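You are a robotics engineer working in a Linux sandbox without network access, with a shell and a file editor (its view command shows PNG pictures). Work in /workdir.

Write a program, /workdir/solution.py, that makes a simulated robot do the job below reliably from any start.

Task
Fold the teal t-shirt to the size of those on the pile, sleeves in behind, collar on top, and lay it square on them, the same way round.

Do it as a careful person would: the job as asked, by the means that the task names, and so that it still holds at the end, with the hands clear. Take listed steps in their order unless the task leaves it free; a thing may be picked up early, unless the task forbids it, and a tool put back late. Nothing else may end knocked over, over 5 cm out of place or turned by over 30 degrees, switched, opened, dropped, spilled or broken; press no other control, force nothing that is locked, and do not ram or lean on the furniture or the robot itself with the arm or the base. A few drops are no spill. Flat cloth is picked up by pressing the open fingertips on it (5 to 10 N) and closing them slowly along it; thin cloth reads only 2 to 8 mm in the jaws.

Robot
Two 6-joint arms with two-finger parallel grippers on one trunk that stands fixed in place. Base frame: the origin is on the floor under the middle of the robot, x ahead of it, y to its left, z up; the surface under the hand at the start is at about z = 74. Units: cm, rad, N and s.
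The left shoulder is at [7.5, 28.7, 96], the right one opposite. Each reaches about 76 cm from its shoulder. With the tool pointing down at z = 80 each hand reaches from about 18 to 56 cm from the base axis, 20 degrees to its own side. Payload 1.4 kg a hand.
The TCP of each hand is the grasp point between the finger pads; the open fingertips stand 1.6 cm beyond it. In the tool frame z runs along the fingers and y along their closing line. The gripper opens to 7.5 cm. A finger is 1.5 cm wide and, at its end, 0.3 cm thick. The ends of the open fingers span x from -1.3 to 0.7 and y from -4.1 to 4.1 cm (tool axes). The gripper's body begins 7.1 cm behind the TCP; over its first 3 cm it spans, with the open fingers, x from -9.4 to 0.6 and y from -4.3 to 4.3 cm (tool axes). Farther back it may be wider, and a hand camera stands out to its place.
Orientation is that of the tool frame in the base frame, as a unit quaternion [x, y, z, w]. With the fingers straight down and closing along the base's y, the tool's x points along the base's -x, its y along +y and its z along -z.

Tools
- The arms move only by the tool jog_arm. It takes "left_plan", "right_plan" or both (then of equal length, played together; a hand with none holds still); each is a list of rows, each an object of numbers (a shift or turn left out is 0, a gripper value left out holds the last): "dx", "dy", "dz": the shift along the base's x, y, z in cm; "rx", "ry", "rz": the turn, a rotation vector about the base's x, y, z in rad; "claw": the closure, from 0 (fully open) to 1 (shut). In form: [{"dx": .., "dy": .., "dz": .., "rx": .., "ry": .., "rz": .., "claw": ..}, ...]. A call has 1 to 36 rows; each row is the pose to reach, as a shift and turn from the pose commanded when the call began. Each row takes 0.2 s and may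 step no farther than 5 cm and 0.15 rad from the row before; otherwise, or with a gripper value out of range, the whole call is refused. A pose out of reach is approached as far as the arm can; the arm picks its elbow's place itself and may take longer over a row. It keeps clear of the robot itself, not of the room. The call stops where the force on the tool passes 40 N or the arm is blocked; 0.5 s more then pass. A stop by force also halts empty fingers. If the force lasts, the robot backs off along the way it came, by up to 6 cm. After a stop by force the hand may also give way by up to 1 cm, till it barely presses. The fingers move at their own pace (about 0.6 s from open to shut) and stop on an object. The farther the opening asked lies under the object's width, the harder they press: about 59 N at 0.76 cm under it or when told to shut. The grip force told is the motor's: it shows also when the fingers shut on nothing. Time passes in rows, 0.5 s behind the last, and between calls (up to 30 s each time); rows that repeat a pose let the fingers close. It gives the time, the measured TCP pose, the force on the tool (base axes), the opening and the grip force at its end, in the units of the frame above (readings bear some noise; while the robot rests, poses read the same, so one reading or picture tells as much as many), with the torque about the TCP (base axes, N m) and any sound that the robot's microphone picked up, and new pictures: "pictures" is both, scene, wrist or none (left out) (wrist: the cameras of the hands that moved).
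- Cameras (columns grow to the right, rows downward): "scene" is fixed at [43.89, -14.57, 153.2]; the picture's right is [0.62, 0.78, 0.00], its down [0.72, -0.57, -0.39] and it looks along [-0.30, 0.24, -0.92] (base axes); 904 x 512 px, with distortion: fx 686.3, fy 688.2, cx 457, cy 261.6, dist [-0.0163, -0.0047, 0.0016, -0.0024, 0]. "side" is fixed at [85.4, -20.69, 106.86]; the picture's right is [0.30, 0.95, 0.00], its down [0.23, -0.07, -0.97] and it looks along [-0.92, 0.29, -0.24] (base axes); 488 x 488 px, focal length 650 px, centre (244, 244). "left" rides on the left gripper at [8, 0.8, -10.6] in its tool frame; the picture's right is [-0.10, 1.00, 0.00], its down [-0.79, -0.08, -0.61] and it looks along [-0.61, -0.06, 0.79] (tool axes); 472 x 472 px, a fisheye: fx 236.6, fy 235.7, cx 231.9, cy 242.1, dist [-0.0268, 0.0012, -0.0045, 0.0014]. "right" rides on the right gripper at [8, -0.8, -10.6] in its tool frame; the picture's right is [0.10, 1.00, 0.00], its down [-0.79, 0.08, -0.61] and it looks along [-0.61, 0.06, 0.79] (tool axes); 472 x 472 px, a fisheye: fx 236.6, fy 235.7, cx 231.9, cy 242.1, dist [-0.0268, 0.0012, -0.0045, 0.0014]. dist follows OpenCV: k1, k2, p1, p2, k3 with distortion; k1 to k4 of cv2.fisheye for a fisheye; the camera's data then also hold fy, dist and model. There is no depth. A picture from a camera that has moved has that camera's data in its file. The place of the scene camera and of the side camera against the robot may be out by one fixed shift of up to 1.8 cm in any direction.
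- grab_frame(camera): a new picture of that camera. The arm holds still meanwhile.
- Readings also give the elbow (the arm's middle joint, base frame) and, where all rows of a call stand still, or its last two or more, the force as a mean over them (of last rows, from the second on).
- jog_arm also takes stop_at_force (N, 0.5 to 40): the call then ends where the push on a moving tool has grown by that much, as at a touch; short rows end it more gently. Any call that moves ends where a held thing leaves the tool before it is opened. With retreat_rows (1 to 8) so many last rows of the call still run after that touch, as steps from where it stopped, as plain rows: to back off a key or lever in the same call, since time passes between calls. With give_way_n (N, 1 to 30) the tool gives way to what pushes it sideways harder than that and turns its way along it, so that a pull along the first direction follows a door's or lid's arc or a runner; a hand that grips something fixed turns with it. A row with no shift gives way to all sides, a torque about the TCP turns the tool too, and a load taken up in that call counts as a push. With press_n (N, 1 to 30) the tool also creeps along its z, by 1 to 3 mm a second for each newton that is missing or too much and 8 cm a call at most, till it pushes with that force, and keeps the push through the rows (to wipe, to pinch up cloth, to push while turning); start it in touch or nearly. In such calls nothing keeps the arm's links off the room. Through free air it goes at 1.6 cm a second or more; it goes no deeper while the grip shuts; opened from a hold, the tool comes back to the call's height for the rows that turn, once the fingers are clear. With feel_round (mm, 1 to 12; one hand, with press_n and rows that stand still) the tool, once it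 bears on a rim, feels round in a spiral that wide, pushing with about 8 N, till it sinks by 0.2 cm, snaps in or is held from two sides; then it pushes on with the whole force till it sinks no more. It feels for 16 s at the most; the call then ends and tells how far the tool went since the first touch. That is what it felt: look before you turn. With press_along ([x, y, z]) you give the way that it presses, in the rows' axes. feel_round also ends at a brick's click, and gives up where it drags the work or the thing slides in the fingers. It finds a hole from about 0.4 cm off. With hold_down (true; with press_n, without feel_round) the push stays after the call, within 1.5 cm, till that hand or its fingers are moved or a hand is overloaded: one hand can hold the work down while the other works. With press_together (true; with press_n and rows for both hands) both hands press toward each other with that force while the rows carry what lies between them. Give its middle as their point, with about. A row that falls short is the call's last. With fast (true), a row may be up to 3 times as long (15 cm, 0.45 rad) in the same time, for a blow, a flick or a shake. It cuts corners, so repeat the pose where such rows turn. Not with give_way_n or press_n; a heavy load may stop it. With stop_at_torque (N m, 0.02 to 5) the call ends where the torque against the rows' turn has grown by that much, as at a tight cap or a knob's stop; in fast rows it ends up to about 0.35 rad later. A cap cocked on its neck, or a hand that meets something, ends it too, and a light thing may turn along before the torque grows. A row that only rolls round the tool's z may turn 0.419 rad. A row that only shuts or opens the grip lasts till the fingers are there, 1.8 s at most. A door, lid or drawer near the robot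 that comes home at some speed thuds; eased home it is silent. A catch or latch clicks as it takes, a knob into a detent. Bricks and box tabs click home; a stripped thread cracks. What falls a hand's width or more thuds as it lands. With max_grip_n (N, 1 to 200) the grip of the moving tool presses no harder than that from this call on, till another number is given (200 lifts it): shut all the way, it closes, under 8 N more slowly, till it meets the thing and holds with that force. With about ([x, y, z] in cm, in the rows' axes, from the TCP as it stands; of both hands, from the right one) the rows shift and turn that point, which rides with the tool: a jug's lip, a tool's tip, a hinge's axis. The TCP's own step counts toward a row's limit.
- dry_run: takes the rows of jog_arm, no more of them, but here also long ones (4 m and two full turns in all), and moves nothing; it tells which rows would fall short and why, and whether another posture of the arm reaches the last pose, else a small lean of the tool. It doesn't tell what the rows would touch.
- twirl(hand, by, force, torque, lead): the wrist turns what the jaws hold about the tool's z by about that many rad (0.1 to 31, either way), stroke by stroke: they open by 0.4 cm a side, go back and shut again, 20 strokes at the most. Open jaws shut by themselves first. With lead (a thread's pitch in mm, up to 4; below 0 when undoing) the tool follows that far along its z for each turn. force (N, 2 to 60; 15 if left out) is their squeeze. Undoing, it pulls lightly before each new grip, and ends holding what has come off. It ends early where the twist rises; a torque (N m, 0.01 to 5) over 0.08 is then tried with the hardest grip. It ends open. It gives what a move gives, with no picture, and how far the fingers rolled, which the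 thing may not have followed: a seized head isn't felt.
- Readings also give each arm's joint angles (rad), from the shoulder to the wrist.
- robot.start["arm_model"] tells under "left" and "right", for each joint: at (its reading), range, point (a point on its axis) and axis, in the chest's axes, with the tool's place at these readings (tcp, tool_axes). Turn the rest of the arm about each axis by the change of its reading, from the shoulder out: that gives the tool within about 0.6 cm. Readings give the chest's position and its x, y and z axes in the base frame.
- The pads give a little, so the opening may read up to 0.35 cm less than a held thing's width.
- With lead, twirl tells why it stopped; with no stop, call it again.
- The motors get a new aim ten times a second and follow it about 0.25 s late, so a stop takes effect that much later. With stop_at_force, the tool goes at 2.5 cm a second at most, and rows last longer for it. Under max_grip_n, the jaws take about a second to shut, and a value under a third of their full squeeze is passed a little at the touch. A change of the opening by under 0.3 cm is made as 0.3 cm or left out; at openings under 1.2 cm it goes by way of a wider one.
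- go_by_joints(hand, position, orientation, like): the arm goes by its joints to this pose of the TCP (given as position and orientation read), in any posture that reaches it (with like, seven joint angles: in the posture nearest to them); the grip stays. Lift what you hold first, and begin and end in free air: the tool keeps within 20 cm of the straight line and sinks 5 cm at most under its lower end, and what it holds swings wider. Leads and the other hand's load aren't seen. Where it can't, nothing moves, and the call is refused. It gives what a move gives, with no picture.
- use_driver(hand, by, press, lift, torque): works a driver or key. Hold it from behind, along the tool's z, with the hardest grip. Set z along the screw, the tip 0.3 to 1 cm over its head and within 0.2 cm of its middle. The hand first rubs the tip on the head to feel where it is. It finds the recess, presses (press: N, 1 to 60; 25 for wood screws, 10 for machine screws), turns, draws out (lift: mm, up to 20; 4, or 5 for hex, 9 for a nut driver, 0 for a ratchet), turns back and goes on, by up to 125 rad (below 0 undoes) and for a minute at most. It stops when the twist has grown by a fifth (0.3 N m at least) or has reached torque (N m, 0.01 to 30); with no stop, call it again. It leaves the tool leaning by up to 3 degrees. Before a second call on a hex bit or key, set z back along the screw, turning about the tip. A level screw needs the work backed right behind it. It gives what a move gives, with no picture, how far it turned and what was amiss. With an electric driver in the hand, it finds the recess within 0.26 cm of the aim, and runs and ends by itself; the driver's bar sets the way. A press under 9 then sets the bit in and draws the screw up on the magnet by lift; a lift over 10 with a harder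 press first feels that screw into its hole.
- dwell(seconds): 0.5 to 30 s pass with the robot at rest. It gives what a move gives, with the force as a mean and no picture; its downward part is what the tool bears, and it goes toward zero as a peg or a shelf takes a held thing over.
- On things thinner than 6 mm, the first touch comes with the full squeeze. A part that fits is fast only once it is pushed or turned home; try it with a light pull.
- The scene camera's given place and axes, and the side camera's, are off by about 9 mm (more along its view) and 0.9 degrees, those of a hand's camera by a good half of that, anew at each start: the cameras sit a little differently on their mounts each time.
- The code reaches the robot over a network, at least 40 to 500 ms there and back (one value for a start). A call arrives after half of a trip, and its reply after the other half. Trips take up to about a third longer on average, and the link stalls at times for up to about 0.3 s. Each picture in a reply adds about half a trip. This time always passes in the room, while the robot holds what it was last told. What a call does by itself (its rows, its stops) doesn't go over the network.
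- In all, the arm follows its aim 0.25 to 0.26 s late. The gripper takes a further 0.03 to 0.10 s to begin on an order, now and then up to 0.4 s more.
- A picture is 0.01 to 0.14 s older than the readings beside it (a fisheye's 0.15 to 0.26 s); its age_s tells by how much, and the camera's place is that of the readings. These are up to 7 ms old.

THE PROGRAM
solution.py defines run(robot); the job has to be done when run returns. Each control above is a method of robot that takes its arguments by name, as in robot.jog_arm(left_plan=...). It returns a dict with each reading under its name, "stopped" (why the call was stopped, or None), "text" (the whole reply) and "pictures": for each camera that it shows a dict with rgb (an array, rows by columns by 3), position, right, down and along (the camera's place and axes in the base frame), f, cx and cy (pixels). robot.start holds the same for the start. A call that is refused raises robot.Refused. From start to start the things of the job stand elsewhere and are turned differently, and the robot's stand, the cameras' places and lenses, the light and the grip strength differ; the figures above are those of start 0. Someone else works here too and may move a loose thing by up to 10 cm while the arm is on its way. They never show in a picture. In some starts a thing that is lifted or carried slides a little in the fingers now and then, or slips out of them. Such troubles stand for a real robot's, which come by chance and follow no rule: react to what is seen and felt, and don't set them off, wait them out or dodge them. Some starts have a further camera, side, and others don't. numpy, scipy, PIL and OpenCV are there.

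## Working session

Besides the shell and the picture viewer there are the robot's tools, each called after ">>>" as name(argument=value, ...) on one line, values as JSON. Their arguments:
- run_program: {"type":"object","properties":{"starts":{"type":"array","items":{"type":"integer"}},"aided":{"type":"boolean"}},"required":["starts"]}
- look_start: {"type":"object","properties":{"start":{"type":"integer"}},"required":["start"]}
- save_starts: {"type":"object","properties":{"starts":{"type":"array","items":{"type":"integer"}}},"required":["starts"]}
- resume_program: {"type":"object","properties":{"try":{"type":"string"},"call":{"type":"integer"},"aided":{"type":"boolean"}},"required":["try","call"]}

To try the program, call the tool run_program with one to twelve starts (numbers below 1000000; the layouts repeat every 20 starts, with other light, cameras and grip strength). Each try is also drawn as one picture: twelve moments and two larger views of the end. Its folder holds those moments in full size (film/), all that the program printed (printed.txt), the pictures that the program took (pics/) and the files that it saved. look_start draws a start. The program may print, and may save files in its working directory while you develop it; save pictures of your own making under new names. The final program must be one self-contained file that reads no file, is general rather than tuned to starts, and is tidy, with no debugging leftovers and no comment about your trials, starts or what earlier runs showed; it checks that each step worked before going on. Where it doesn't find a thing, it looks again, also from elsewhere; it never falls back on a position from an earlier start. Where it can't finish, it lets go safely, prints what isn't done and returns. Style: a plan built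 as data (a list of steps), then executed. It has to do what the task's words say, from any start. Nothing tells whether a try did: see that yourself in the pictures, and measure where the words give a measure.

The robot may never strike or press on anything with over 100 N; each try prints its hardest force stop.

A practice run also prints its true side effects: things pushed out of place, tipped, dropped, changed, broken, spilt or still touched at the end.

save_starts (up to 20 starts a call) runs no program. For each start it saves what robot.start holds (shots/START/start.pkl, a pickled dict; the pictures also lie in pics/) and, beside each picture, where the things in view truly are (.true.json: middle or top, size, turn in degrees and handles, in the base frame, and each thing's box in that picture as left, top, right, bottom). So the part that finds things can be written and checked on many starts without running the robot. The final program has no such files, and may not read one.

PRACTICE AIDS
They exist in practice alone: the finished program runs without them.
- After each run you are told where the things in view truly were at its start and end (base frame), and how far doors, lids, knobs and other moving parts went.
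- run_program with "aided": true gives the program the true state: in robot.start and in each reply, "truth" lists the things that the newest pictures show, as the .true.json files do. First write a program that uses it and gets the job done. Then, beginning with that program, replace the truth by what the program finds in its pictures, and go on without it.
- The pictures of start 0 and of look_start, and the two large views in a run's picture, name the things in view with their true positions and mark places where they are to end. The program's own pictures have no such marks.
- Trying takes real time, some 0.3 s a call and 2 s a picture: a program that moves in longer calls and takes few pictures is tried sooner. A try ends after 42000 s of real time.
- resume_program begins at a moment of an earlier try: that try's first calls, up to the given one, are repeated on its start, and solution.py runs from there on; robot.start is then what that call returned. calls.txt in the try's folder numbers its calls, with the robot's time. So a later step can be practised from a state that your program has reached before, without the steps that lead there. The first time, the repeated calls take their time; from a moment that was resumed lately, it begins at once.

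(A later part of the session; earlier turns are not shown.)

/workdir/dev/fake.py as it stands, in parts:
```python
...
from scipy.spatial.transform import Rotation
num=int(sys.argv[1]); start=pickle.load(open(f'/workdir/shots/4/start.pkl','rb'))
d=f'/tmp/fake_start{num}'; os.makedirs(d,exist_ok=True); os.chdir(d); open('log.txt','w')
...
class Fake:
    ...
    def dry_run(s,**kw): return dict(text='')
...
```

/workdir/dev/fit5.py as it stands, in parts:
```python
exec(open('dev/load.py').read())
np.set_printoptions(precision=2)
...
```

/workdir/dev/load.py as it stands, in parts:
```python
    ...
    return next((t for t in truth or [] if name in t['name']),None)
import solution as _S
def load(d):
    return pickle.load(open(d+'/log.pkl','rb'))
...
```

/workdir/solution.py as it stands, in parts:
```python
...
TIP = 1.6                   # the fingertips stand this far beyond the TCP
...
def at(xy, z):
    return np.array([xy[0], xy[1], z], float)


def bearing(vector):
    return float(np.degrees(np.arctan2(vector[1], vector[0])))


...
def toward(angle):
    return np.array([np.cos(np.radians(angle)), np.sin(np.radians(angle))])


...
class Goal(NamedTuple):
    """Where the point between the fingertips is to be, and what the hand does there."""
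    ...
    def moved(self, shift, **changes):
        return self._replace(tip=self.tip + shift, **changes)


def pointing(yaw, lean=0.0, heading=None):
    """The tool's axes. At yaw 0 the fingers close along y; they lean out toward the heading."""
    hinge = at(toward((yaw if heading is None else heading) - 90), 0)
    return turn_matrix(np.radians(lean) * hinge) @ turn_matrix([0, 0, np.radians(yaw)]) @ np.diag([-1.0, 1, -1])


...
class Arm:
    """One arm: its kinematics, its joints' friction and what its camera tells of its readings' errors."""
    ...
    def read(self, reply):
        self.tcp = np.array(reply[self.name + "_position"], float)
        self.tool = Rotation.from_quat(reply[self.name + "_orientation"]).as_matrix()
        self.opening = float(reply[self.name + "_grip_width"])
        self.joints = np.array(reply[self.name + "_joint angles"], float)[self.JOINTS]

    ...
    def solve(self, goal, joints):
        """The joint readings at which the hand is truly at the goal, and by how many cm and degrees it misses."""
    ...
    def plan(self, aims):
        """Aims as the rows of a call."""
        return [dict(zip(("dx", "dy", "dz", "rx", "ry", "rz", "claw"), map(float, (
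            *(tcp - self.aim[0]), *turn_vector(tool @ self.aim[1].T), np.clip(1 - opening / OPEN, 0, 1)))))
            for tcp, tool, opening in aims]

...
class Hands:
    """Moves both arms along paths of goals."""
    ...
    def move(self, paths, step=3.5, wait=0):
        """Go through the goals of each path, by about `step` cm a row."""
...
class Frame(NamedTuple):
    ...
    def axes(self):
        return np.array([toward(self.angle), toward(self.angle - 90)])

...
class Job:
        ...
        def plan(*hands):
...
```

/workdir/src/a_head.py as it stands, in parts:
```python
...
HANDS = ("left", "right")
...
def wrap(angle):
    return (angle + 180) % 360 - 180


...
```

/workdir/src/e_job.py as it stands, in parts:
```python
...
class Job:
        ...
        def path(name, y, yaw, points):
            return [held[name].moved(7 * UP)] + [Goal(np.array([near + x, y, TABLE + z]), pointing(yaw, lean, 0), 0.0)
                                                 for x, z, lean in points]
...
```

```bash
cd /workdir; cat runs/020_*/probe.txt; cut -c1-330 runs/020_start2644/texts.txt | head -12
```

```text
case (23, -16, (38, -30, 12))
fold v0: 2,3,8,15,16,B 2,3,8,15,16,B 2,3,5,6,7,14B 2,3,8,9,11,1B 2,3,4,5,6,7,B 2,3,4,6,7,14B
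fold v1: 2,3,8B 2,3,8B 2,3,6,7B 2,3,15,16,17B 2,3,15,16,17B 2,3,6,15,16,B 2,3,6,7,15,1B 2,3,6,7,15,1B 2,3,6,7,15,1B
fold v2: 2,3,15,16,17B 2,3,15,16,17B 2,3,15,16,17B 2,3,4,6,7,15B 2,3,15,16,17B 2,3,4,6,7,15B 2,3,4,6,7,15B 2,3,4,15,16,B 2,3,4,6,7,15B
carr v0: 2,3,4,5,6,7,B 2,4,5,6,7,8B 2,3B 2,3B
carr v1: 6,7,8,9,10A 2,3,4,5,6,7,B 2,3,4,5,6,7,B 2,3,4,5,6,7,B
carr v2: 2,4B 2,3,4,5,6,8,B 2,3B 2,3,9B
carr v3: 2B 2B 2,3B 2,3B
carr v4: 2,5,6,7B 2B 2,3B 2,3B
carr v5: 2,3B 2B 2,3B 2,3B
carr v6: 2,3B 2,3,8B 2,3B 2,3B
carr v7: 2,3,4B 2,3,4B 2,3B 2,3,4,5,6,7,B
carr v8: 2,5,6,7,8B 2B 2,3B 2,3B
carr v9: 2,6A 2B 2,3B 2,3B
carr v10: 2A 2B 2,3B 2,3B
carr v11: ok 1,2,3,4,5,6,A 2,3B 2,3,4B
case (26.5, -16, (43, -29, 22))
fold v0: 7,8A 8,21A 6,7A 8A 4,5,6,7A 4,5,6,7,8,9A
fold v1: 7,8A 7,8A 6,7A 7,8,15,16,17A 7,8,15,16,17A 6,7,8,15,16,A 6,7,15,16,17A 6,7,15,16,17A 6,7,15,16,17A
fold v2: 7,8,15,16,17A 7,8,15,16,17A 7,8,15,16,17A 6,7,15,16,17A 15,16,17,18,B 6,7,15,16,17A 6,7,15,16,17A 15,16,17,18,B 6,7,15,16,17A
carr v0: 1,3,4,5,6A 2,3,4,5,6,7,B 2,3B 2,3B
carr v1: 3,4,5,6,7,8,A ok ok ok
carr v2: 4A 4A 2,3B 2,3,4,5,6,7,B
carr v3: 1,3A ok 2,3B 2,3B
carr v4: 1,4,7,8A 1A 2,3B 2,3B
carr v5: 1,7,8A 2,3B 2,3B 2,3B
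carr v6: 3,4A 2,3,4B 2,3B 2,3B
carr v7: 3,4A 2,3,4,5B 2,3,4,5,6,7,B 2,3,4,5B
carr v8: 1,3,4,5,6,7,A 3,4,6,7,8A 2,3B 2,3B
carr v9: 1,6A 1,2A 2,3B 2,3B
carr v10: 1,7A 1,2A 2,3B 2,3B
carr v11: Ur Ur Ur Ur
case (25, -16, (36, -31, -10))
fold v0: 8,9A 8,9,10,11A 6,7A 8,9A 4,5,6,7A 4,5,6,7A
fold v1: 8,9A 8,9A 6,8,19,20,21A 8,15,16,17,1A 8,15,16,17,1A 15,16,17,18B 6,7,15,16,17A 6,7,15,16,17A 6,7,15,16,17A
fold v2: 8,15,16,17,1A 7,15,16,17,1A 8,15,16,17A 6,7,15,16,17A 15,16,17,18,B 6,7,15,16,17A 6,7,15,16,17A 15,16,17,18,B 6,7,15,16,17A
carr v0: 1,2A 2,3,4,5,6,7,B 2,3B 2,3B
carr v1: Ul Ul Ul Ul
carr v2: 4A 2,3,4,5,7,8,B 2,3B 2,3,4,9B
carr v3: 3,4A 2B 2,3B 2,3B
carr v4: 1,4,7A 2B 2,3B 2,3B
carr v5: 1,2,7A 2,3B 2,3B 2,3B
carr v6: 3,4,11A 2,3,4,5B 2,3B 2,3B
carr v7: 2,4B 2,3,5B 2,3,4,5,6,7,B 2,3,4,13B
carr v8: 3,4,5,6,7,8,A 2,7B 2,3B 2,3B
carr v9: 1,7A 1A 2,3B 2,3B
carr v10: 1A 1,2A 2,3B 2,3B
carr v11: Ur Ur Ur Ur
(((-60, 15), -60, 15), ((75, 0), 75, 0)) left hand would fall short: row 2, 3, 8, 15, 16, 17, 18, 19 (row 2: the arm would meet the robot's body; short by 8.7 cm and 0.105 rad; another posture of the arm reaches the last pose)
right hand would fall short: row 7 (row 7: the arm would meet the other arm; short by 3.9 cm and 0.052 rad; another posture of the arm reaches the last pose)
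(((-60, 15), -60, 15), ((90, 0), 90, 0)) left hand would fall short: row 2, 3, 8, 15, 16, 17, 18, 19 (row 2: the arm would meet the robot's body; short by 8.7 cm and 0.105 rad; another posture of the arm reaches the last pose)
right hand would fall short: row 7, 8 (row 7: the arm would meet the other arm; short by 0.7 cm and 0.0 rad; another posture of the arm reaches the last pose)
(((-75, 15), -75, 15), ((75, 0), 75, 0)) left hand would fall short: row 2, 3, 5, 6, 7, 14, 15, 16, 17, 18 (row 2: the arm would meet the robot's body; short by 9.2 cm and 0.122 rad; another posture of the arm reaches the last pose)
right hand would fall short: row 7, 17 (row 7: the arm would meet the other arm; short by 4.5 cm and 0.052 rad; another posture of the arm reaches the last pose)
(((-75, 15), -75, 15), ((90, 0), 90, 0)) left hand would fall short: row 2, 3, 8, 9, 11, 15, 16, 17, 18, 19 (row 2: the arm would meet the robot's body; short by 9.2 cm and 0.122 rad; another posture of the arm reaches the last pose)
right hand would fall short: row 7, 8, 9, 10, 11, 18 (row 7: the arm would meet the other arm; short by 5.1 cm and 0.07 rad; another posture of the arm reaches the last pose)
(((-95, 15), -75, 15), ((75, 0), 75, 0)) left hand would fall short: row 2, 3, 4, 5, 6, 7, 14, 15, 16, 17 (row 2: the arm would meet the robot's body; short by 9.3 cm and 0.122 rad; another posture of the arm reaches the last pose)
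right hand would fall short: row 7, 16 (row 7: the arm would meet the other arm; short by 4.4 cm and 0.052 rad; another posture of the arm reaches the last pose)
(((-95, 15), -75, 15), ((90, 0), 90, 0)) left hand would fall short: row 2, 3, 4, 6, 7, 14, 15, 16, 17, 18 (row 2: the arm would meet the robot's body; short by 9.3 cm and 0.122 rad; another posture of the arm reaches the last pose)
right hand would fall short: row 7, 17 (row 7: the arm would meet the other arm; short by 4.6 cm and 0.052 rad; another posture of the arm reaches the last pose)
```

```bash
cd /workdir; cat > dev/collect.py <<'E'

import os, pickle, time
def note(*a, **k): pass
def run(robot):
    rng = np.random.default_rng(int(os.getcwd().split('start')[-1].split('_')[0]))
    Arm.DROOP = 0
    hands = Hands(robot)
    hands.move({"left": [Goal(np.array([36.0, 30, 98]), pointing(0, 10), 3.0)], "right": [Goal(np.array([36.0, -32, 98]), pointing(0, 10), 3.0)]}, step=4.5, wait=2)
    L, R = hands["left"], hands["right"]
    def pose(arm, tip, most):
        out = bearing(tip - arm.points[0])
        return Goal(tip, pointing(out + rng.uniform(-112, 112), rng.uniform(0, most), out + rng.normal(0, 25)), 3.0)
    def ok(arm, g):
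        q, m, t = arm.solve(g, arm.ahead); return m < 0.1 and t < 1 and q[2] > 0.5
    def row(arm, g): return (g.tip - TIP * g.tool[:, 2], g.tool, 3.0)
    data, t0 = [], time.time()
    while len(data) < 550 and time.time() - t0 < 480:
        z = rng.choice([74.5, 76, 80, 85, 90, 95, 100, 108])
        if rng.random() < 0.3:
            name = 'left' if rng.random() < 0.8 else 'right'; arm = hands[name]; k = 1 if name == 'left' else -1
            g = pose(arm, np.array([21.0, k * rng.uniform(-32, 35), z]), 40)
            if not ok(arm, g) or not ok(arm, g.moved([13, 0, 0])): continue
            paths = {name: [g.moved([13, 0, 8])] + [g.moved([13 - 0.6 * i, 0, 0]) for i in range(33)]}
            if name == 'left': paths['right'] = [Goal(np.array([36.0, -52, 98]), pointing(-20, 10), 3.0)] * 34
        else:
            y = rng.uniform(-32, 25); a = np.clip(-25 + y * 1.5, -70, 0) + rng.normal(0, 22)
            l = pose(L, np.array([rng.uniform(25, 42), y, z]), 50 if y < -15 else 30); d = at(toward(a), 0)
            r = pose(R, l.tip + 14 * d + [0, 0, rng.normal(0, 1.5)], 35)
            if not (ok(L, l) and ok(R, r) and ok(R, r.moved(12 * d))): continue
            paths = {'left': [l.moved([4, 14, 6])] + [l] * 33, 'right': [r.moved(13 * d + [0, 0, 0])] + [r.moved((13 - 0.65 * i) * d) for i in range(33)]}
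        try: text = robot.dry_run(**{n + '_plan': hands[n].plan([row(hands[n], g) for g in p]) for n, p in paths.items()})['text']
        except robot.Refused: continue
        data.append(({n: [(g.tip, g.tool) for g in (p[1], p[-1])] for n, p in paths.items()}, text))
    start = {k: v for k, v in robot.start.items() if k not in ('pictures', 'truth')}
    pickle.dump((start, data), open('data.pkl', 'wb')); print(len(data))
E
cat src/[a-c]_*.py dev/collect.py > solution.py; python -c "import solution"; python - <<'E'
exec(open('dev/load.py').read().replace('import solution as _S',''))
st=pickle.load(open('shots/4/start.pkl','rb')); a=Arm('left',st)
np.set_printoptions(precision=2,suppress=True)
print(a.points,a.axes,a.zero,a.limits); print((a.points-a.home[0])@a.home[1]); print(a.axes@a.home[1])
E
which gcc cc; python -c "import numba" ; pip list 2>/dev/null | head -30
```

```text
[[  6.02  30.01  91.92]
 [  7.45  28.61  96.01]
 [ 12.88  23.33 121.3 ]
 [ 30.94   5.77 120.18]
 [ 33.84   2.96 112.83]
 [ 31.05   5.69 109.26]] [[ 0.    0.   -1.  ]
 [ 0.7   0.72  0.  ]
 [ 0.7   0.72  0.  ]
 [ 0.7   0.72  0.  ]
 [ 0.72 -0.7   0.01]
 [-0.01  0.    1.  ]] [0.77 0.29 1.56 1.27 1.58 0.76] [[-2.57  3.01]
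 [-1.52  2.05]
 [ 0.36  3.04]
 [-1.52  1.52]
 [ 0.05  3.09]
 [-2.05  2.05]]
[[ 21.15  24.05   3.84]
 [ 19.66  22.65  -0.23]
 [ 13.87  17.34 -25.43]
 [ -4.41   0.02 -24.02]
 [ -7.26  -2.72 -16.63]
 [ -4.4   -0.01 -13.1 ]]
[[ 0.01  0.    1.  ]
 [-0.69  0.73  0.  ]
 [-0.69  0.73  0.  ]
 [-0.69  0.73  0.  ]
 [-0.73 -0.69 -0.  ]
 [-0.   -0.   -1.  ]]which: no gcc in (/usr/local/sbin:/usr/local/bin:/usr/sbin:/usr/bin:/sbin:/bin)
which: no cc in (/usr/local/sbin:/usr/local/bin:/usr/sbin:/usr/bin:/sbin:/bin)
Traceback (most recent call last):
  File "<string>", line 1, in <module>
    import numba
ModuleNotFoundError: No module named 'numba'
```

>>> run_program(starts=[2700,2701,2702,2703,2704,2705,2706,2707], aided=true)

```text
start 2700: the program ran to its end; ended at 36 s after 551 calls; force stops 0; side effects: none; picture: runs/021_start2700/film.png
truly, at the start (base frame, cm): teal t-shirt middle [39.4, 2.7, 75.2], its own corners (two of the hem, then the upper outer ends) [[42.2, 21.0, 75.1], [38.6, 17.2, 74.2], [52.2, 10.7, 74.9], [43.3, -6.2, 74.6]], the middle of its top edge [45.2, -14.0, 74.2], 47% lying open; folded yellow t-shirt middle [45.3, -38.8, 77.1], turned -102.0 degrees; folded white t-shirt middle [45.1, -38.8, 75.0], turned -104.0 degrees
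truly, at the end (base frame, cm): teal t-shirt middle [39.4, 2.7, 75.2], its own corners (two of the hem, then the upper outer ends) [[42.2, 21.0, 75.1], [38.6, 17.2, 74.2], [52.2, 10.7, 74.9], [43.3, -6.2, 74.6]], the middle of its top edge [45.2, -14.0, 74.2], 47% lying open; folded yellow t-shirt middle [45.3, -38.8, 77.1], turned -102.0 degrees; folded white t-shirt middle [45.1, -38.8, 75.0], turned -104.0 degrees
550

start 2701: the program ran to its end; ended at 90 s after 542 calls; force stops 0; side effects: none; picture: runs/021_start2701/film.png
truly, at the start (base frame, cm): teal t-shirt middle [35.4, 1.2, 75.2], its own corners (two of the hem, then the upper outer ends) [[38.2, 19.5, 75.1], [34.6, 15.7, 74.2], [48.2, 9.2, 74.9], [39.3, -7.7, 74.6]], the middle of its top edge [41.2, -15.5, 74.2], 47% lying open; folded yellow t-shirt middle [37.7, -45.8, 77.1], turned -79.0 degrees; folded white t-shirt middle [37.7, -44.8, 75.0], turned -81.0 degrees
truly, at the end (base frame, cm): teal t-shirt middle [35.4, 1.2, 75.2], its own corners (two of the hem, then the upper outer ends) [[38.2, 19.5, 75.1], [34.6, 15.7, 74.2], [48.2, 9.2, 74.9], [39.3, -7.7, 74.6]], the middle of its top edge [41.2, -15.5, 74.2], 47% lying open; folded yellow t-shirt middle [37.7, -45.8, 77.1], turned -79.0 degrees; folded white t-shirt middle [37.7, -44.8, 75.0], turned -81.0 degrees; wooden cruet stand middle [68.6, -39.0, 75.3], turned 90.0 degrees
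541

start 2702: the program ran to its end; ended at 69 s after 551 calls; force stops 0; side effects: none; picture: runs/021_start2702/film.png
truly, at the start (base frame, cm): teal t-shirt middle [46.5, -1.5, 75.2], its own corners (two of the hem, then the upper outer ends) [[50.9, 16.5, 75.1], [46.9, 13.0, 74.2], [59.9, 5.4, 74.8], [49.7, -10.7, 74.6]], the middle of its top edge [50.9, -18.7, 74.2], 47% lying open; folded yellow t-shirt middle [42.2, -40.6, 77.1], turned -84.0 degrees; folded white t-shirt middle [42.2, -39.9, 75.0], turned -87.0 degrees
truly, at the end (base frame, cm): teal t-shirt middle [46.5, -1.5, 75.2], its own corners (two of the hem, then the upper outer ends) [[50.9, 16.5, 75.1], [46.9, 13.0, 74.2], [59.9, 5.4, 74.8], [49.7, -10.7, 74.6]], the middle of its top edge [50.9, -18.7, 74.2], 47% lying open; folded yellow t-shirt middle [42.2, -40.6, 77.1], turned -84.0 degrees; folded white t-shirt middle [42.2, -39.9, 75.0], turned -87.0 degrees
550

start 2703: the program ran to its end; ended at 109 s after 453 calls; force stops 0; side effects: none; picture: runs/021_start2703/film.png
truly, at the start (base frame, cm): teal t-shirt middle [42.8, 2.5, 75.2], its own corners (two of the hem, then the upper outer ends) [[45.0, 20.9, 75.1], [41.5, 16.9, 74.2], [55.3, 11.0, 74.8], [47.0, -6.3, 74.6]], the middle of its top edge [49.2, -14.0, 74.2], 46% lying open; folded yellow t-shirt middle [48.0, -37.9, 77.1], turned -122.0 degrees; folded white t-shirt middle [47.8, -37.1, 75.0], turned -124.0 degrees
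truly, at the end (base frame, cm): teal t-shirt middle [42.8, 2.5, 75.2], its own corners (two of the hem, then the upper outer ends) [[45.0, 20.9, 75.1], [41.5, 16.9, 74.2], [55.3, 11.0, 74.8], [47.0, -6.3, 74.6]], the middle of its top edge [49.2, -14.0, 74.2], 46% lying open; folded yellow t-shirt middle [48.0, -37.9, 77.1], turned -122.0 degrees; folded white t-shirt middle [47.8, -37.1, 75.0], turned -124.0 degrees; wooden cruet stand middle [73.6, -34.0, 75.3], turned 90.0 degrees
452

start 2704: the program ran to its end; ended at 88 s after 526 calls; force stops 0; side effects: none; picture: runs/021_start2704/film.png
truly, at the start (base frame, cm): teal t-shirt middle [39.6, -1.8, 75.2], its own corners (two of the hem, then the upper outer ends) [[47.1, 15.1, 75.1], [42.6, 12.4, 74.2], [54.1, 2.6, 74.8], [41.0, -11.5, 74.6]], the middle of its top edge [40.8, -19.5, 74.2], 47% lying open; folded yellow t-shirt middle [38.6, -40.8, 77.1], turned -78.0 degrees; folded white t-shirt middle [38.5, -39.9, 75.0], turned -80.0 degrees
truly, at the end (base frame, cm): teal t-shirt middle [39.6, -1.8, 75.2], its own corners (two of the hem, then the upper outer ends) [[47.1, 15.1, 75.1], [42.6, 12.4, 74.2], [54.1, 2.6, 74.8], [41.0, -11.5, 74.6]], the middle of its top edge [40.8, -19.5, 74.2], 47% lying open; folded yellow t-shirt middle [38.6, -40.8, 77.1], turned -78.0 degrees; folded white t-shirt middle [38.5, -39.9, 75.0], turned -80.0 degrees
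525

start 2705: the program ran to its end; ended at 125 s after 376 calls; force stops 0; side effects: none; picture: runs/021_start2705/film.png
truly, at the start (base frame, cm): teal t-shirt middle [36.2, 10.5, 75.2], its own corners (two of the hem, then the upper outer ends) [[44.6, 27.1, 75.1], [39.9, 24.5, 74.2], [50.9, 14.2, 74.8], [37.2, 0.8, 74.6]], the middle of its top edge [36.6, -7.2, 74.2], 47% lying open; folded yellow t-shirt middle [36.0, -27.9, 77.1], turned -92.0 degrees; folded white t-shirt middle [35.9, -27.8, 75.0], turned -95.0 degrees
truly, at the end (base frame, cm): teal t-shirt middle [36.2, 10.5, 75.2], its own corners (two of the hem, then the upper outer ends) [[44.6, 27.1, 75.1], [39.9, 24.5, 74.2], [50.9, 14.2, 74.8], [37.2, 0.8, 74.6]], the middle of its top edge [36.6, -7.2, 74.2], 47% lying open; folded yellow t-shirt middle [36.0, -27.9, 77.1], turned -92.0 degrees; folded white t-shirt middle [35.9, -27.8, 75.0], turned -95.0 degrees; wooden cruet stand middle [68.6, -24.0, 75.3], turned 90.0 degrees
375

start 2706: the program ran to its end; ended at 57 s after 551 calls; force stops 0; side effects: none; picture: runs/021_start2706/film.png
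truly, at the start (base frame, cm): teal t-shirt middle [33.9, -9.5, 75.2], its own corners (two of the hem, then the upper outer ends) [[41.1, 7.6, 75.1], [36.7, 4.7, 74.2], [48.3, -4.8, 74.8], [35.5, -19.1, 74.6]], the middle of its top edge [35.5, -27.2, 74.2], 47% lying open; folded yellow t-shirt middle [44.9, -46.7, 77.1], turned -95.0 degrees; folded white t-shirt middle [44.7, -46.8, 75.0], turned -98.0 degrees
truly, at the end (base frame, cm): teal t-shirt middle [33.9, -9.5, 75.2], its own corners (two of the hem, then the upper outer ends) [[41.1, 7.6, 75.1], [36.7, 4.7, 74.2], [48.3, -4.8, 74.8], [35.5, -19.1, 74.6]], the middle of its top edge [35.5, -27.2, 74.2], 47% lying open; folded yellow t-shirt middle [44.9, -46.7, 77.1], turned -95.0 degrees; folded white t-shirt middle [44.7, -46.8, 75.0], turned -98.0 degrees
550

start 2707: the program ran to its end; ended at 77 s after 551 calls; force stops 0; side effects: none; picture: runs/021_start2707/film.png
truly, at the start (base frame, cm): teal t-shirt middle [30.7, -2.2, 75.2], its own corners (two of the hem, then the upper outer ends) [[36.2, 15.5, 75.1], [32.0, 12.2, 74.2], [44.5, 3.9, 74.9], [33.3, -11.6, 74.6]], the middle of its top edge [34.0, -19.6, 74.2], 47% lying open; folded yellow t-shirt middle [32.5, -40.8, 77.1], turned -71.0 degrees; folded white t-shirt middle [32.3, -40.3, 75.0], turned -74.0 degrees
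truly, at the end (base frame, cm): teal t-shirt middle [30.7, -2.2, 75.2], its own corners (two of the hem, then the upper outer ends) [[36.2, 15.5, 75.1], [32.0, 12.2, 74.2], [44.5, 3.9, 74.9], [33.3, -11.6, 74.6]], the middle of its top edge [34.0, -19.6, 74.2], 47% lying open; folded yellow t-shirt middle [32.5, -40.8, 77.1], turned -71.0 degrees; folded white t-shirt middle [32.3, -40.3, 75.0], turned -74.0 degrees; wooden cruet stand middle [63.6, -34.0, 75.3], turned 90.0 degrees; bread basket middle [69.0, 34.0, 76.0], turned 90.0 degrees; blue saffron pot middle [74.8, -37.5, 77.3], turned 90.0 degrees
550
```

```bash
cd /workdir; cat > dev/cm_data.py <<'E'
import sys,pickle,glob,re,collections
exec(''.join(open(f).read() for f in sorted(glob.glob('src/[a-c]_*.py'))))
Arm.DROOP=0
out=[]; cnt=collections.Counter(); shown=0
for d in sorted(glob.glob('runs/021_*')):
    start,data=pickle.load(open(d+'/data.pkl','rb')); arms={h:Arm(h,start) for h in HANDS}
    for ends,text in data:
        F=[(int(r),why,float(c)) for r,why,c in re.findall(r"\(row (\d+): ([^;]*); short by ([\d.]+) cm",text)]
        if not F and 'fall short' in text: cnt['odd']+=1; print(text[:200]) if cnt['odd']<3 else 0; continue
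        row,why,c=min(F) if F else (35,'free',0)
        if row<=2: cnt['early']+=1; continue
        cnt[why]+=1
        if shown<6 and F: shown+=1; print(text[:330])
        kind='arm' if 'other arm' in why else 'body' if 'body' in why else 'free' if why=='free' else 'else'
        def q(part):
            r={}
            for h,(a,b) in ends.items():
                g=Goal(a[0]+part*(b[0]-a[0]),a[1],3); r[h]=arms[h].solve(g,arms[h].ahead)[0]
            return r
        out.append((kind,q((row-3)/32),q((row-2)/32) if F else None,q(max(row-3,0)/64),c,why))
print(cnt); pickle.dump(out,open('dev/cm.pkl','wb'))
E
time python dev/cm_data.py
```

```text
left hand would fall short: row 31, 32, 33, 34 (row 31: the arm would meet the robot's body; short by 0.4 cm and 0.0 rad; no clear posture reaches the last pose from here; it does with the tool turned by [-0.017, 0.262, 0.017] rad about the base axes)
left hand would fall short: row 31, 32, 33, 34 (row 31: the arm would meet the robot's body; short by 0.8 cm and 0.0 rad; no clear posture reaches the last pose from here)
right hand would fall short: row 18, 19, 20, 21, 22, 23, 24, 25, 26, 27, 28, 29, 30, 31, 32, 33, 34 (row 18: the arm would meet the other arm; short by 0.5 cm and 0.0 rad; another posture of the arm reaches the last pose)
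right hand would fall short: row 25, 26, 27, 28, 29, 30, 31, 32, 33, 34 (row 25: the arm would meet the other arm; short by 0.6 cm and 0.0 rad; another posture of the arm reaches the last pose)
right hand would fall short: row 19, 20, 21, 22, 23, 24, 25, 26, 27, 28, 29, 30, 31, 32, 33, 34 (row 19: the arm would meet the other arm; short by 0.9 cm and 0.0 rad; another posture of the arm reaches the last pose)
left hand would fall short: row 18, 19, 20, 21, 22, 23, 24, 25, 26, 27, 28, 29, 30, 31, 32, 33, 34 (row 18: the arm would meet the robot's body; short by 0.5 cm and 0.0 rad; no clear posture reaches the last pose from here)
Counter({'the arm would meet the other arm': 1229, "the arm would meet the robot's body": 1183, 'free': 1133, 'early': 494, 'joint 4 at its end (1 is at the shoulder)': 40, 'joint 6 at its end (1 is at the shoulder)': 13, 'joint 3 at its end (1 is at the shoulder)': 1})
real	0m31.619s
user	0m31.130s
sys	0m0.150s
```

```bash
cd /workdir; cat > dev/cm.py <<'E'
# clearance model (dev only): spheres on the links
import numpy as np, cv2, pickle, os
def frames(arm,q):
    turn,shift,P,A=np.eye(3),np.zeros(3),[],[]
    for point,axis,angle in zip(arm.points,arm.axes,q-arm.zero):
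        P.append(turn@point+shift); A.append(turn@axis); turn=turn@cv2.Rodrigues(axis*angle)[0]; shift=P[-1]-turn@point
    def fr(o,u,n):
        u=u-n*(u@n); u=u/np.linalg.norm(u); return np.c_[u,n,np.cross(u,n),o]
    return np.array([fr(P[1],P[2]-P[1],A[1]),fr(P[2],P[3]-P[2],A[2]),fr(P[3],A[4],A[3]),fr(P[5],A[5],A[4]),np.c_[turn@arm.home[1],turn@arm.home[0]+shift]])
def centres(F,S,link): return np.einsum('...kij,kj->...ki',F[...,link,:,:],np.c_[S[:,:3],np.ones(len(S))])
def box_d(C,B):
    q=np.abs(C[...,None,:]-B[:,:3])-B[:,3:6]; return np.linalg.norm(np.maximum(q,0),axis=-1)+np.minimum(q.max(-1),0)-B[:,6]
if os.path.exists('/workdir/dev/cm_fit.pkl'): S,LINK,B=pickle.load(open('/workdir/dev/cm_fit.pkl','rb'))
def clearance(arms,qs,detail=False):
    C={h:centres(frames(arms[h],q),S,LINK) for h,q in qs.items()}
    body={h:(box_d(c,B)-S[:,3:4])[LINK>0].min() for h,c in C.items()}
    if len(C)<2: return 99,body
    D=np.linalg.norm(C['left'][:,None]-C['right'][None],axis=-1)-S[:,3][:,None]-S[:,3][None]
    if detail: return D.min(),body,np.unravel_index(D.argmin(),D.shape)
    return D.min(),body
E
cat > dev/cm_fit.py <<'E'
import sys,pickle,glob; sys.path.insert(0,'dev')
exec(''.join(open(f).read() for f in sorted(glob.glob('src/[a-c]_*.py'))))
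from cm import frames,centres,box_d
np.set_printoptions(precision=1,suppress=True,linewidth=200)
start=pickle.load(open('runs/021_start2700/data.pkl','rb'))[0]; arms={h:Arm(h,start) for h in HANDS}
park=arms['right'].solve(Goal(np.array([36.,-52,98]),pointing(-20,10),3),arms['right'].ahead)[0]; lpark=arms['left'].solve(Goal(np.array([36.,30,98]),pointing(0,10),3),arms['left'].ahead)[0]
X=[];Y=[]  # Y: (arm label, body label) 1 free, 0 boundary, nan unknown
for kind,ok,bad,mid,c,why in pickle.load(open('dev/cm.pkl','rb')):
    def add(q,y): X.append([frames(arms['left'],q.get('left',lpark)),frames(arms['right'],q.get('right',park))]); Y.append(y)
    add(mid,(1,1))
    if kind in('arm','body'): add({h:(ok[h]+bad[h])/2 for h in ok},(0,1) if kind=='arm' else (1,0))
    else: add(ok,(1,1))
X=np.array(X);Y=np.array(Y,float); rng=np.random.default_rng(0)
init=[(0,10,0,0,4.5),(0,18,0,0,4.5),(1,0,0,0,4.5),(1,5,0,3,4),(1,10,0,3,4),(1,15,0,2,4),(1,20,0,1,4),(1,25,0,0,4),(1,22,2,0,3),(1,22,-2,0,3),(1,12,2,0,3),(1,12,-2,0,3),
 (2,0,2,0,3.5),(2,0,-2,0,3.5),(2,0,0,4,3),(2,0,0,-4,3),(3,3,3,0,3.5),(3,3,-3,0,3.5),(3,3,0,0,3.5),(3,7,0,0,3.5),(3,0,0,0,3),
 (4,0,0,0,1.5),(4,-1,1.5,-3.5,2),(4,-1,-1.5,-3.5,2),(4,-2,3,-8.5,2.5),(4,-2,-3,-8.5,2.5),(4,-7,3,-8.5,2.5),(4,-7,-3,-8.5,2.5),(4,-4.4,0,-11,4),(4,-4,4,-8,2),(4,-4,-4,-8,2),(4,-5,0,-6,2),(4,8,0,-11.5,2.5),(4,9,0,-13,2),(4,7,1.5,-11,2),(4,7,-1.5,-11,2),(4,3,0,-12,1.5)]
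LINK=np.array([i[0] for i in init]); S=np.array([i[1:] for i in init],float)
B=np.array([[0,0,85.5,15,60,3.5,0.5],[0,0,110,2,2,30,2],[6,30,92,2,2,4,2],[6,-30,92,2,2,4,2],[8,0,92,3,3,3,1]],float)
m=[np.zeros_like(S),np.zeros_like(B)];v=[np.zeros_like(S),np.zeros_like(B)]
def ev(I,T):
    F=X[I]; C=centres(F,S,LINK); V=C[:,0,:,None]-C[:,1,None]; N=np.linalg.norm(V,axis=-1); D=N-S[:,3][:,None]-S[:,3][None]
    Db=box_d(C,B)-S[:,3:4]+99*(LINK==0)[:,None]
    return F,C,V,N,D,Db
for it in range(2500):
    I=rng.choice(len(X),256); T=max(0.6*(1-it/1500),0.08); F,C,V,N,D,Db=ev(I,T)
    def g(D,y):
        f=D.reshape(len(D),-1); d=f.min(1); w=np.exp(-(f-d[:,None])/T); w/=w.sum(1,keepdims=True)
        r=np.where(y==0,d,np.minimum(d,0)); return (w*(r/(0.4+np.abs(r))/(1+np.abs(r)/6))[:,None]).reshape(D.shape)
    G=g(D,Y[I,0]); Gb=g(Db,Y[I,1]); U=V/N[...,None]*G[...,None]; gC=np.stack([U.sum(2),-U.sum(1)],1)
    gS=np.zeros_like(S); gB=np.zeros_like(B); gS[:,3]=-G.sum((0,1))-G.sum((0,2))-Gb.sum((0,1,3)); gB[:,6]=-Gb.sum((0,1,2))
    rel=C[...,None,:]-B[:,:3]; q=np.abs(rel)-B[:,3:6]; p=np.maximum(q,0); n=np.linalg.norm(p,axis=-1,keepdims=True); dq=np.where(n>0,p/(n+1e-9),q==q.max(-1,keepdims=True))*Gb[...,None]
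    gC+=(dq*np.sign(rel)).sum(3); gB[:,:3]=-(dq*np.sign(rel)).sum((0,1,2)); gB[:,3:6]=-dq.sum((0,1,2))
    gS[:,:3]=np.einsum('nhkij,nhki->kj',F[:,:,LINK,:,:3],gC)
    lr=0.08*(1-it/2600)
    for k,(P,gr) in enumerate(((S,gS),(B,gB))):
        m[k]=0.9*m[k]+0.1*gr; v[k]=0.99*v[k]+0.01*gr**2; P-=lr*m[k]/(np.sqrt(v[k])+0.3)
    S[:,3]=np.maximum(S[:,3],0.5); B[:,3:]=np.maximum(B[:,3:],0)
R=[ev(np.arange(i,min(i+500,len(X))),0)[4:] for i in range(0,len(X),500)]
for k in (0,1):
    d=np.concatenate([r[k].reshape(len(r[k]),-1).min(1) for r in R])
    print('boundary',np.percentile(d[Y[:,k]==0],[1,5,25,50,75,95,99]),'free',np.percentile(d[Y[:,k]==1],[0.1,0.5,1,5]))
print(np.c_[np.arange(len(S)),LINK,S]); print(B); pickle.dump((S,LINK,B),open('dev/cm_fit.pkl','wb'))
E
time python dev/cm_fit.py
```

```text
boundary [-1.2 -0.7 -0.2  0.   0.3  0.9  1.5] free [-0.8 -0.4 -0.2  0.7]
boundary [-1.6 -0.7 -0.2  0.   0.2  0.7  1.5] free [-1.4 -0.1  0.   0.5]
[[  0.    0.    6.9   2.3   2.2   4.2]
 [  1.    0.   18.7   0.6   0.8   4.9]
 [  2.    1.   -0.    0.   -0.    4.5]
 [  3.    1.    5.   -0.    3.    4. ]
 [  4.    1.    9.9  -0.2   3.    3.7]
 [  5.    1.   14.7  -0.8   2.    3. ]
 [  6.    1.   20.4   0.9  -2.6   3.1]
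 [  7.    1.   24.3   0.5  -1.4   2.9]
 [  8.    1.   25.    2.1  -2.5   3.4]
 [  9.    1.   22.   -1.7   0.    2.7]
 [ 10.    1.   14.1   1.9  -1.2   2.1]
 [ 11.    1.   11.9  -1.7  -0.    2.7]
 [ 12.    2.   -1.9   1.4   3.3   4.1]
 [ 13.    2.    2.8  -3.8  -4.8   3.8]
 [ 14.    2.    1.6   2.6   5.4   2.3]
 [ 15.    2.   -0.3  -0.7  -4.4   2.8]
 [ 16.    3.    3.9   6.3  -0.3   2.3]
 [ 17.    3.    1.6  -3.5   4.6   0.7]
 [ 18.    3.    2.2   0.2   0.1   1.8]
 [ 19.    3.    5.2  -0.1   2.2   0.9]
 [ 20.    3.    1.6   0.7   4.2   0.5]
 [ 21.    4.   -0.3  -0.3   2.    2.4]
 [ 22.    4.   -0.6   1.3  -2.1   1.7]
 [ 23.    4.   -1.2  -0.7  -2.6   2.1]
 [ 24.    4.    0.7   3.7  -6.4   0.7]
 [ 25.    4.    0.4  -3.4  -6.7   1.2]
 [ 26.    4.   -9.4   4.1  -7.5   0.5]
 [ 27.    4.   -9.3  -3.8  -8.    0.7]
 [ 28.    4.   -7.8  -0.2 -14.7   1. ]
 [ 29.    4.   -3.5   3.9 -10.2   0.5]
 [ 30.    4.   -6.7  -4.7  -6.9   0.8]
 [ 31.    4.   -3.5   1.2  -6.9   0.8]
 [ 32.    4.    9.   -0.3 -14.1   0.6]
 [ 33.    4.   10.4   0.4 -12.7   0.5]
 [ 34.    4.    6.8   1.9 -13.    0.5]
 [ 35.    4.    7.2  -0.1 -11.8   0.5]
 [ 36.    4.    1.4   0.3 -11.1   0.5]]
[[  0.2   0.   84.2  15.2  60.    2.9   0. ]
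 [ -4.9  -0.1 110.    0.1   0.   30.    0.1]
 [  5.2  29.7  96.1   1.2   0.    0.5   5.4]
 [  5.4 -28.   94.3   1.3   2.1   5.9   2.4]
 [  7.5   0.6  91.7   2.3   0.8   1.3   0.1]]
real	1m40.117s
user	1m38.960s
sys	0m1.312s
```

```bash
cd /workdir; cat > dev/ct.py <<'E'
import sys,pickle,glob; sys.path.insert(0,'dev')
exec(''.join(open(f).read() for f in sorted(glob.glob('src/[a-c]_*.py'))))
import cm
start=pickle.load(open('runs/021_start2700/data.pkl','rb'))[0]; arms={h:Arm(h,start) for h in HANDS}
def cands(h,tip,yaw,level,leans):
    arm=arms[h]; tip=np.array(tip,float); out=bearing(tip-arm.points[0]); r=[]; q0=arm.ahead
    for lean in leans:
        g=Goal(tip,pointing(yaw,lean if abs(wrap(yaw-out))<=90 else -lean) if level else pointing(yaw,lean,out),3)
        q,m,t=arm.solve(g,q0)
        if m<0.2 and t<1.5 and q[2]>0.75:
            C=cm.centres(cm.frames(arm,q),cm.S,cm.LINK); b=(cm.box_d(C,cm.B)-cm.S[:,3:4])[cm.LINK>0].min()
            low=(C[:,2]-cm.S[:,3])[np.r_[26:37]].min()-74
            if low>1: r.append((lean,C,b))
    return r
def table(L,R,level,ly,ry,ll=(0,10,20,30,40),rl=(0,10,20,30)):
    print(L,R,'level' if level else 'free'); print('     '+''.join(f'{y:>11}' for y in ry))
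    RC={y:cands('right',R,y,level,rl) for y in ry}
    for y in ly:
        LC=cands('left',L,y,level,ll); row=f'{y:>5}'
        for z in ry:
            best=[(min((np.linalg.norm(a[1][:,None]-b[1][None],axis=-1)-cm.S[:,3][:,None]-cm.S[:,3]).min(),a[2],b[2],3)-0.001*(a[0]+b[0]),a[0],b[0]) for a in LC for b in RC[z]]
            row+=('%5.1f %2d/%-2d'%max(best) if max(best)[0]>0 else '          .') if best else '          -'
        print(row)
if __name__=='__main__':
    ry=(-45,0,30,60,90,120); ly=(-150,-120,-90,-60,-30,0,30,45)
    table((24,-12.5,74.3),(41,-13,74.3),True,ly,ry)
    table((27,-12.5,74.3),(44,-13,74.3),True,ly,ry)
    table((26,-27,89),(43,-27,89),False,ly,ry,(10,20,30,40,50,60))
    table((26,-20,89),(43,-20,89),False,ly,ry,(10,20,30,40,50,60))
    table((28,7,74.5),(43,7,74.5),True,ly,ry+(150,))
E
python dev/ct.py
```

```text
(24, -12.5, 74.3) (41, -13, 74.3) level
             -45          0         30         60         90        120
 -150  3.0 30/0   1.3 20/0   1.3 20/0   1.3 30/20  2.3 30/30          .
 -120  3.0 30/0   1.9 20/0   3.0 30/0   3.0 30/0   3.0 30/0   2.0 30/0 
  -90  3.0  0/0   3.0 30/0   3.0 10/0   3.0 10/0   3.0 20/0   3.0 30/0 
  -60  2.1 10/0   2.1 10/0   2.1 10/0   2.1 10/0   1.8 10/20  1.0 20/0 
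  -30  0.1  0/0           .  0.0  0/0           .  0.4  0/30          .
    0  0.9  0/0           .          .  0.0  0/20          .          .
   30  0.9  0/0   1.3 10/10  0.9  0/20  0.9  0/20  1.1 10/30          .
   45  1.2  0/0   2.1 10/10  2.9 10/10  2.7 10/10  2.7 10/30  0.4 10/0 
(27, -12.5, 74.3) (44, -13, 74.3) level
             -45          0         30         60         90        120
 -150  3.0 30/0   1.7 20/0   1.9 10/0   2.0 10/30  2.4 10/30  1.0  0/0 
 -120  3.0 20/0   2.7 10/0   3.0 20/0   3.0 30/0   3.0 30/0   1.9 30/0 
  -90  3.0 10/0   3.0 30/0   3.0 20/0   3.0 20/0   3.0 20/0   3.0 30/0 
  -60  3.0 10/0   2.9 20/0   3.0 30/0   3.0 20/0   3.0 20/0   3.0 30/20
  -30  0.3 10/0   0.3 10/0   0.3 10/0   0.3 10/0   0.3  0/30          .
    0  1.3  0/0           .          .  0.0  0/20          .          .
   30  2.2  0/0   1.3 10/10  1.1  0/20  1.4  0/20  2.0  0/30          .
   45  2.4  0/0   2.0 10/10  2.7 10/10  2.5 10/10  3.0  0/30  0.4 10/0 
(26, -27, 89) (43, -27, 89) free
             -45          0         30         60         90        120
 -150  3.0 50/0   2.9 60/0   2.9 60/0   2.9 60/0   3.0 50/0   3.0 50/0 
 -120  2.9 60/0   2.9 60/0   2.9 60/0   2.9 60/0   2.9 60/0   3.0 50/0 
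  -90  3.0 50/0   2.9 60/0   2.9 60/0   2.9 60/0   2.9 60/0   3.0 50/0 
  -60  3.0 50/0   2.9 60/0   2.9 60/0   2.9 60/0   3.0 50/0   2.8 60/20
  -30  3.0 40/0   2.8 50/0   3.0 50/0   3.0 50/0   2.1 50/0   2.0 60/20
    0  3.0 40/0   3.0 50/0   3.0 40/0   3.0 40/0   2.9 60/0   2.3 60/0 
   30  3.0 50/0   2.9 60/0   2.9 60/0   3.0 50/0   3.0 50/0   2.5 60/0 
   45  2.9 60/0   2.9 60/0   3.0 30/20  2.9 60/0   2.9 60/0   2.9 60/0 
(26, -20, 89) (43, -20, 89) free
             -45          0         30         60         90        120
 -150  3.0 40/0   3.0 40/0   3.0 40/0   3.0 40/0   3.0 40/0   3.0 40/0 
 -120  3.0 40/0   3.0 50/0   3.0 50/0   3.0 50/0   3.0 40/0   3.0 40/0 
  -90  3.0 40/0   3.0 40/0   3.0 50/0   3.0 50/0   3.0 50/0   3.0 40/0 
  -60  3.0 40/0   2.8 60/0   3.0 40/0   3.0 40/0   3.0 40/0   2.8 60/0 
  -30  3.0 30/0   3.0 50/0   3.0 40/0   3.0 40/0   3.0 50/0   1.8 60/0 
    0  3.0 30/0   3.0 50/0   3.0 30/0   3.0 30/0   3.0 50/0   2.9 60/0 
   30  3.0 20/0   3.0 20/0   3.0 20/0   3.0 30/0   3.0 40/0   2.8 60/0 
   45  3.0 20/0   3.0 30/0   3.0 30/0   3.0 30/0   3.0 30/0   2.9 60/0 
(28, 7, 74.5) (43, 7, 74.5) level
             -45          0         30         60         90        120        150
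 -150          -  0.6 10/20  1.9  0/20  1.9  0/20  1.9  0/20  1.9  0/20  0.3 20/0 
 -120          -  1.0 10/20  1.5  0/20  2.5  0/20  3.0  0/20  3.0  0/20  0.7 10/0 
  -90          -  1.1 40/20  2.0 40/30  2.9 40/20  2.9 40/20  3.0 10/20  0.4 10/0 
  -60          -  1.0 40/20  2.9 40/20  3.0 30/20  3.0 30/20  2.9 40/20  2.2 40/0 
  -30          -          .          .  0.3 10/20  1.0 10/20  1.7  0/30          .
    0          -          .          .          .          .          .          .
   30          -          .  0.5 10/20  0.8 10/20  0.8 10/20  1.8  0/30          .
   45          -          .          .          .  0.8  0/30  2.9  0/30          .
```

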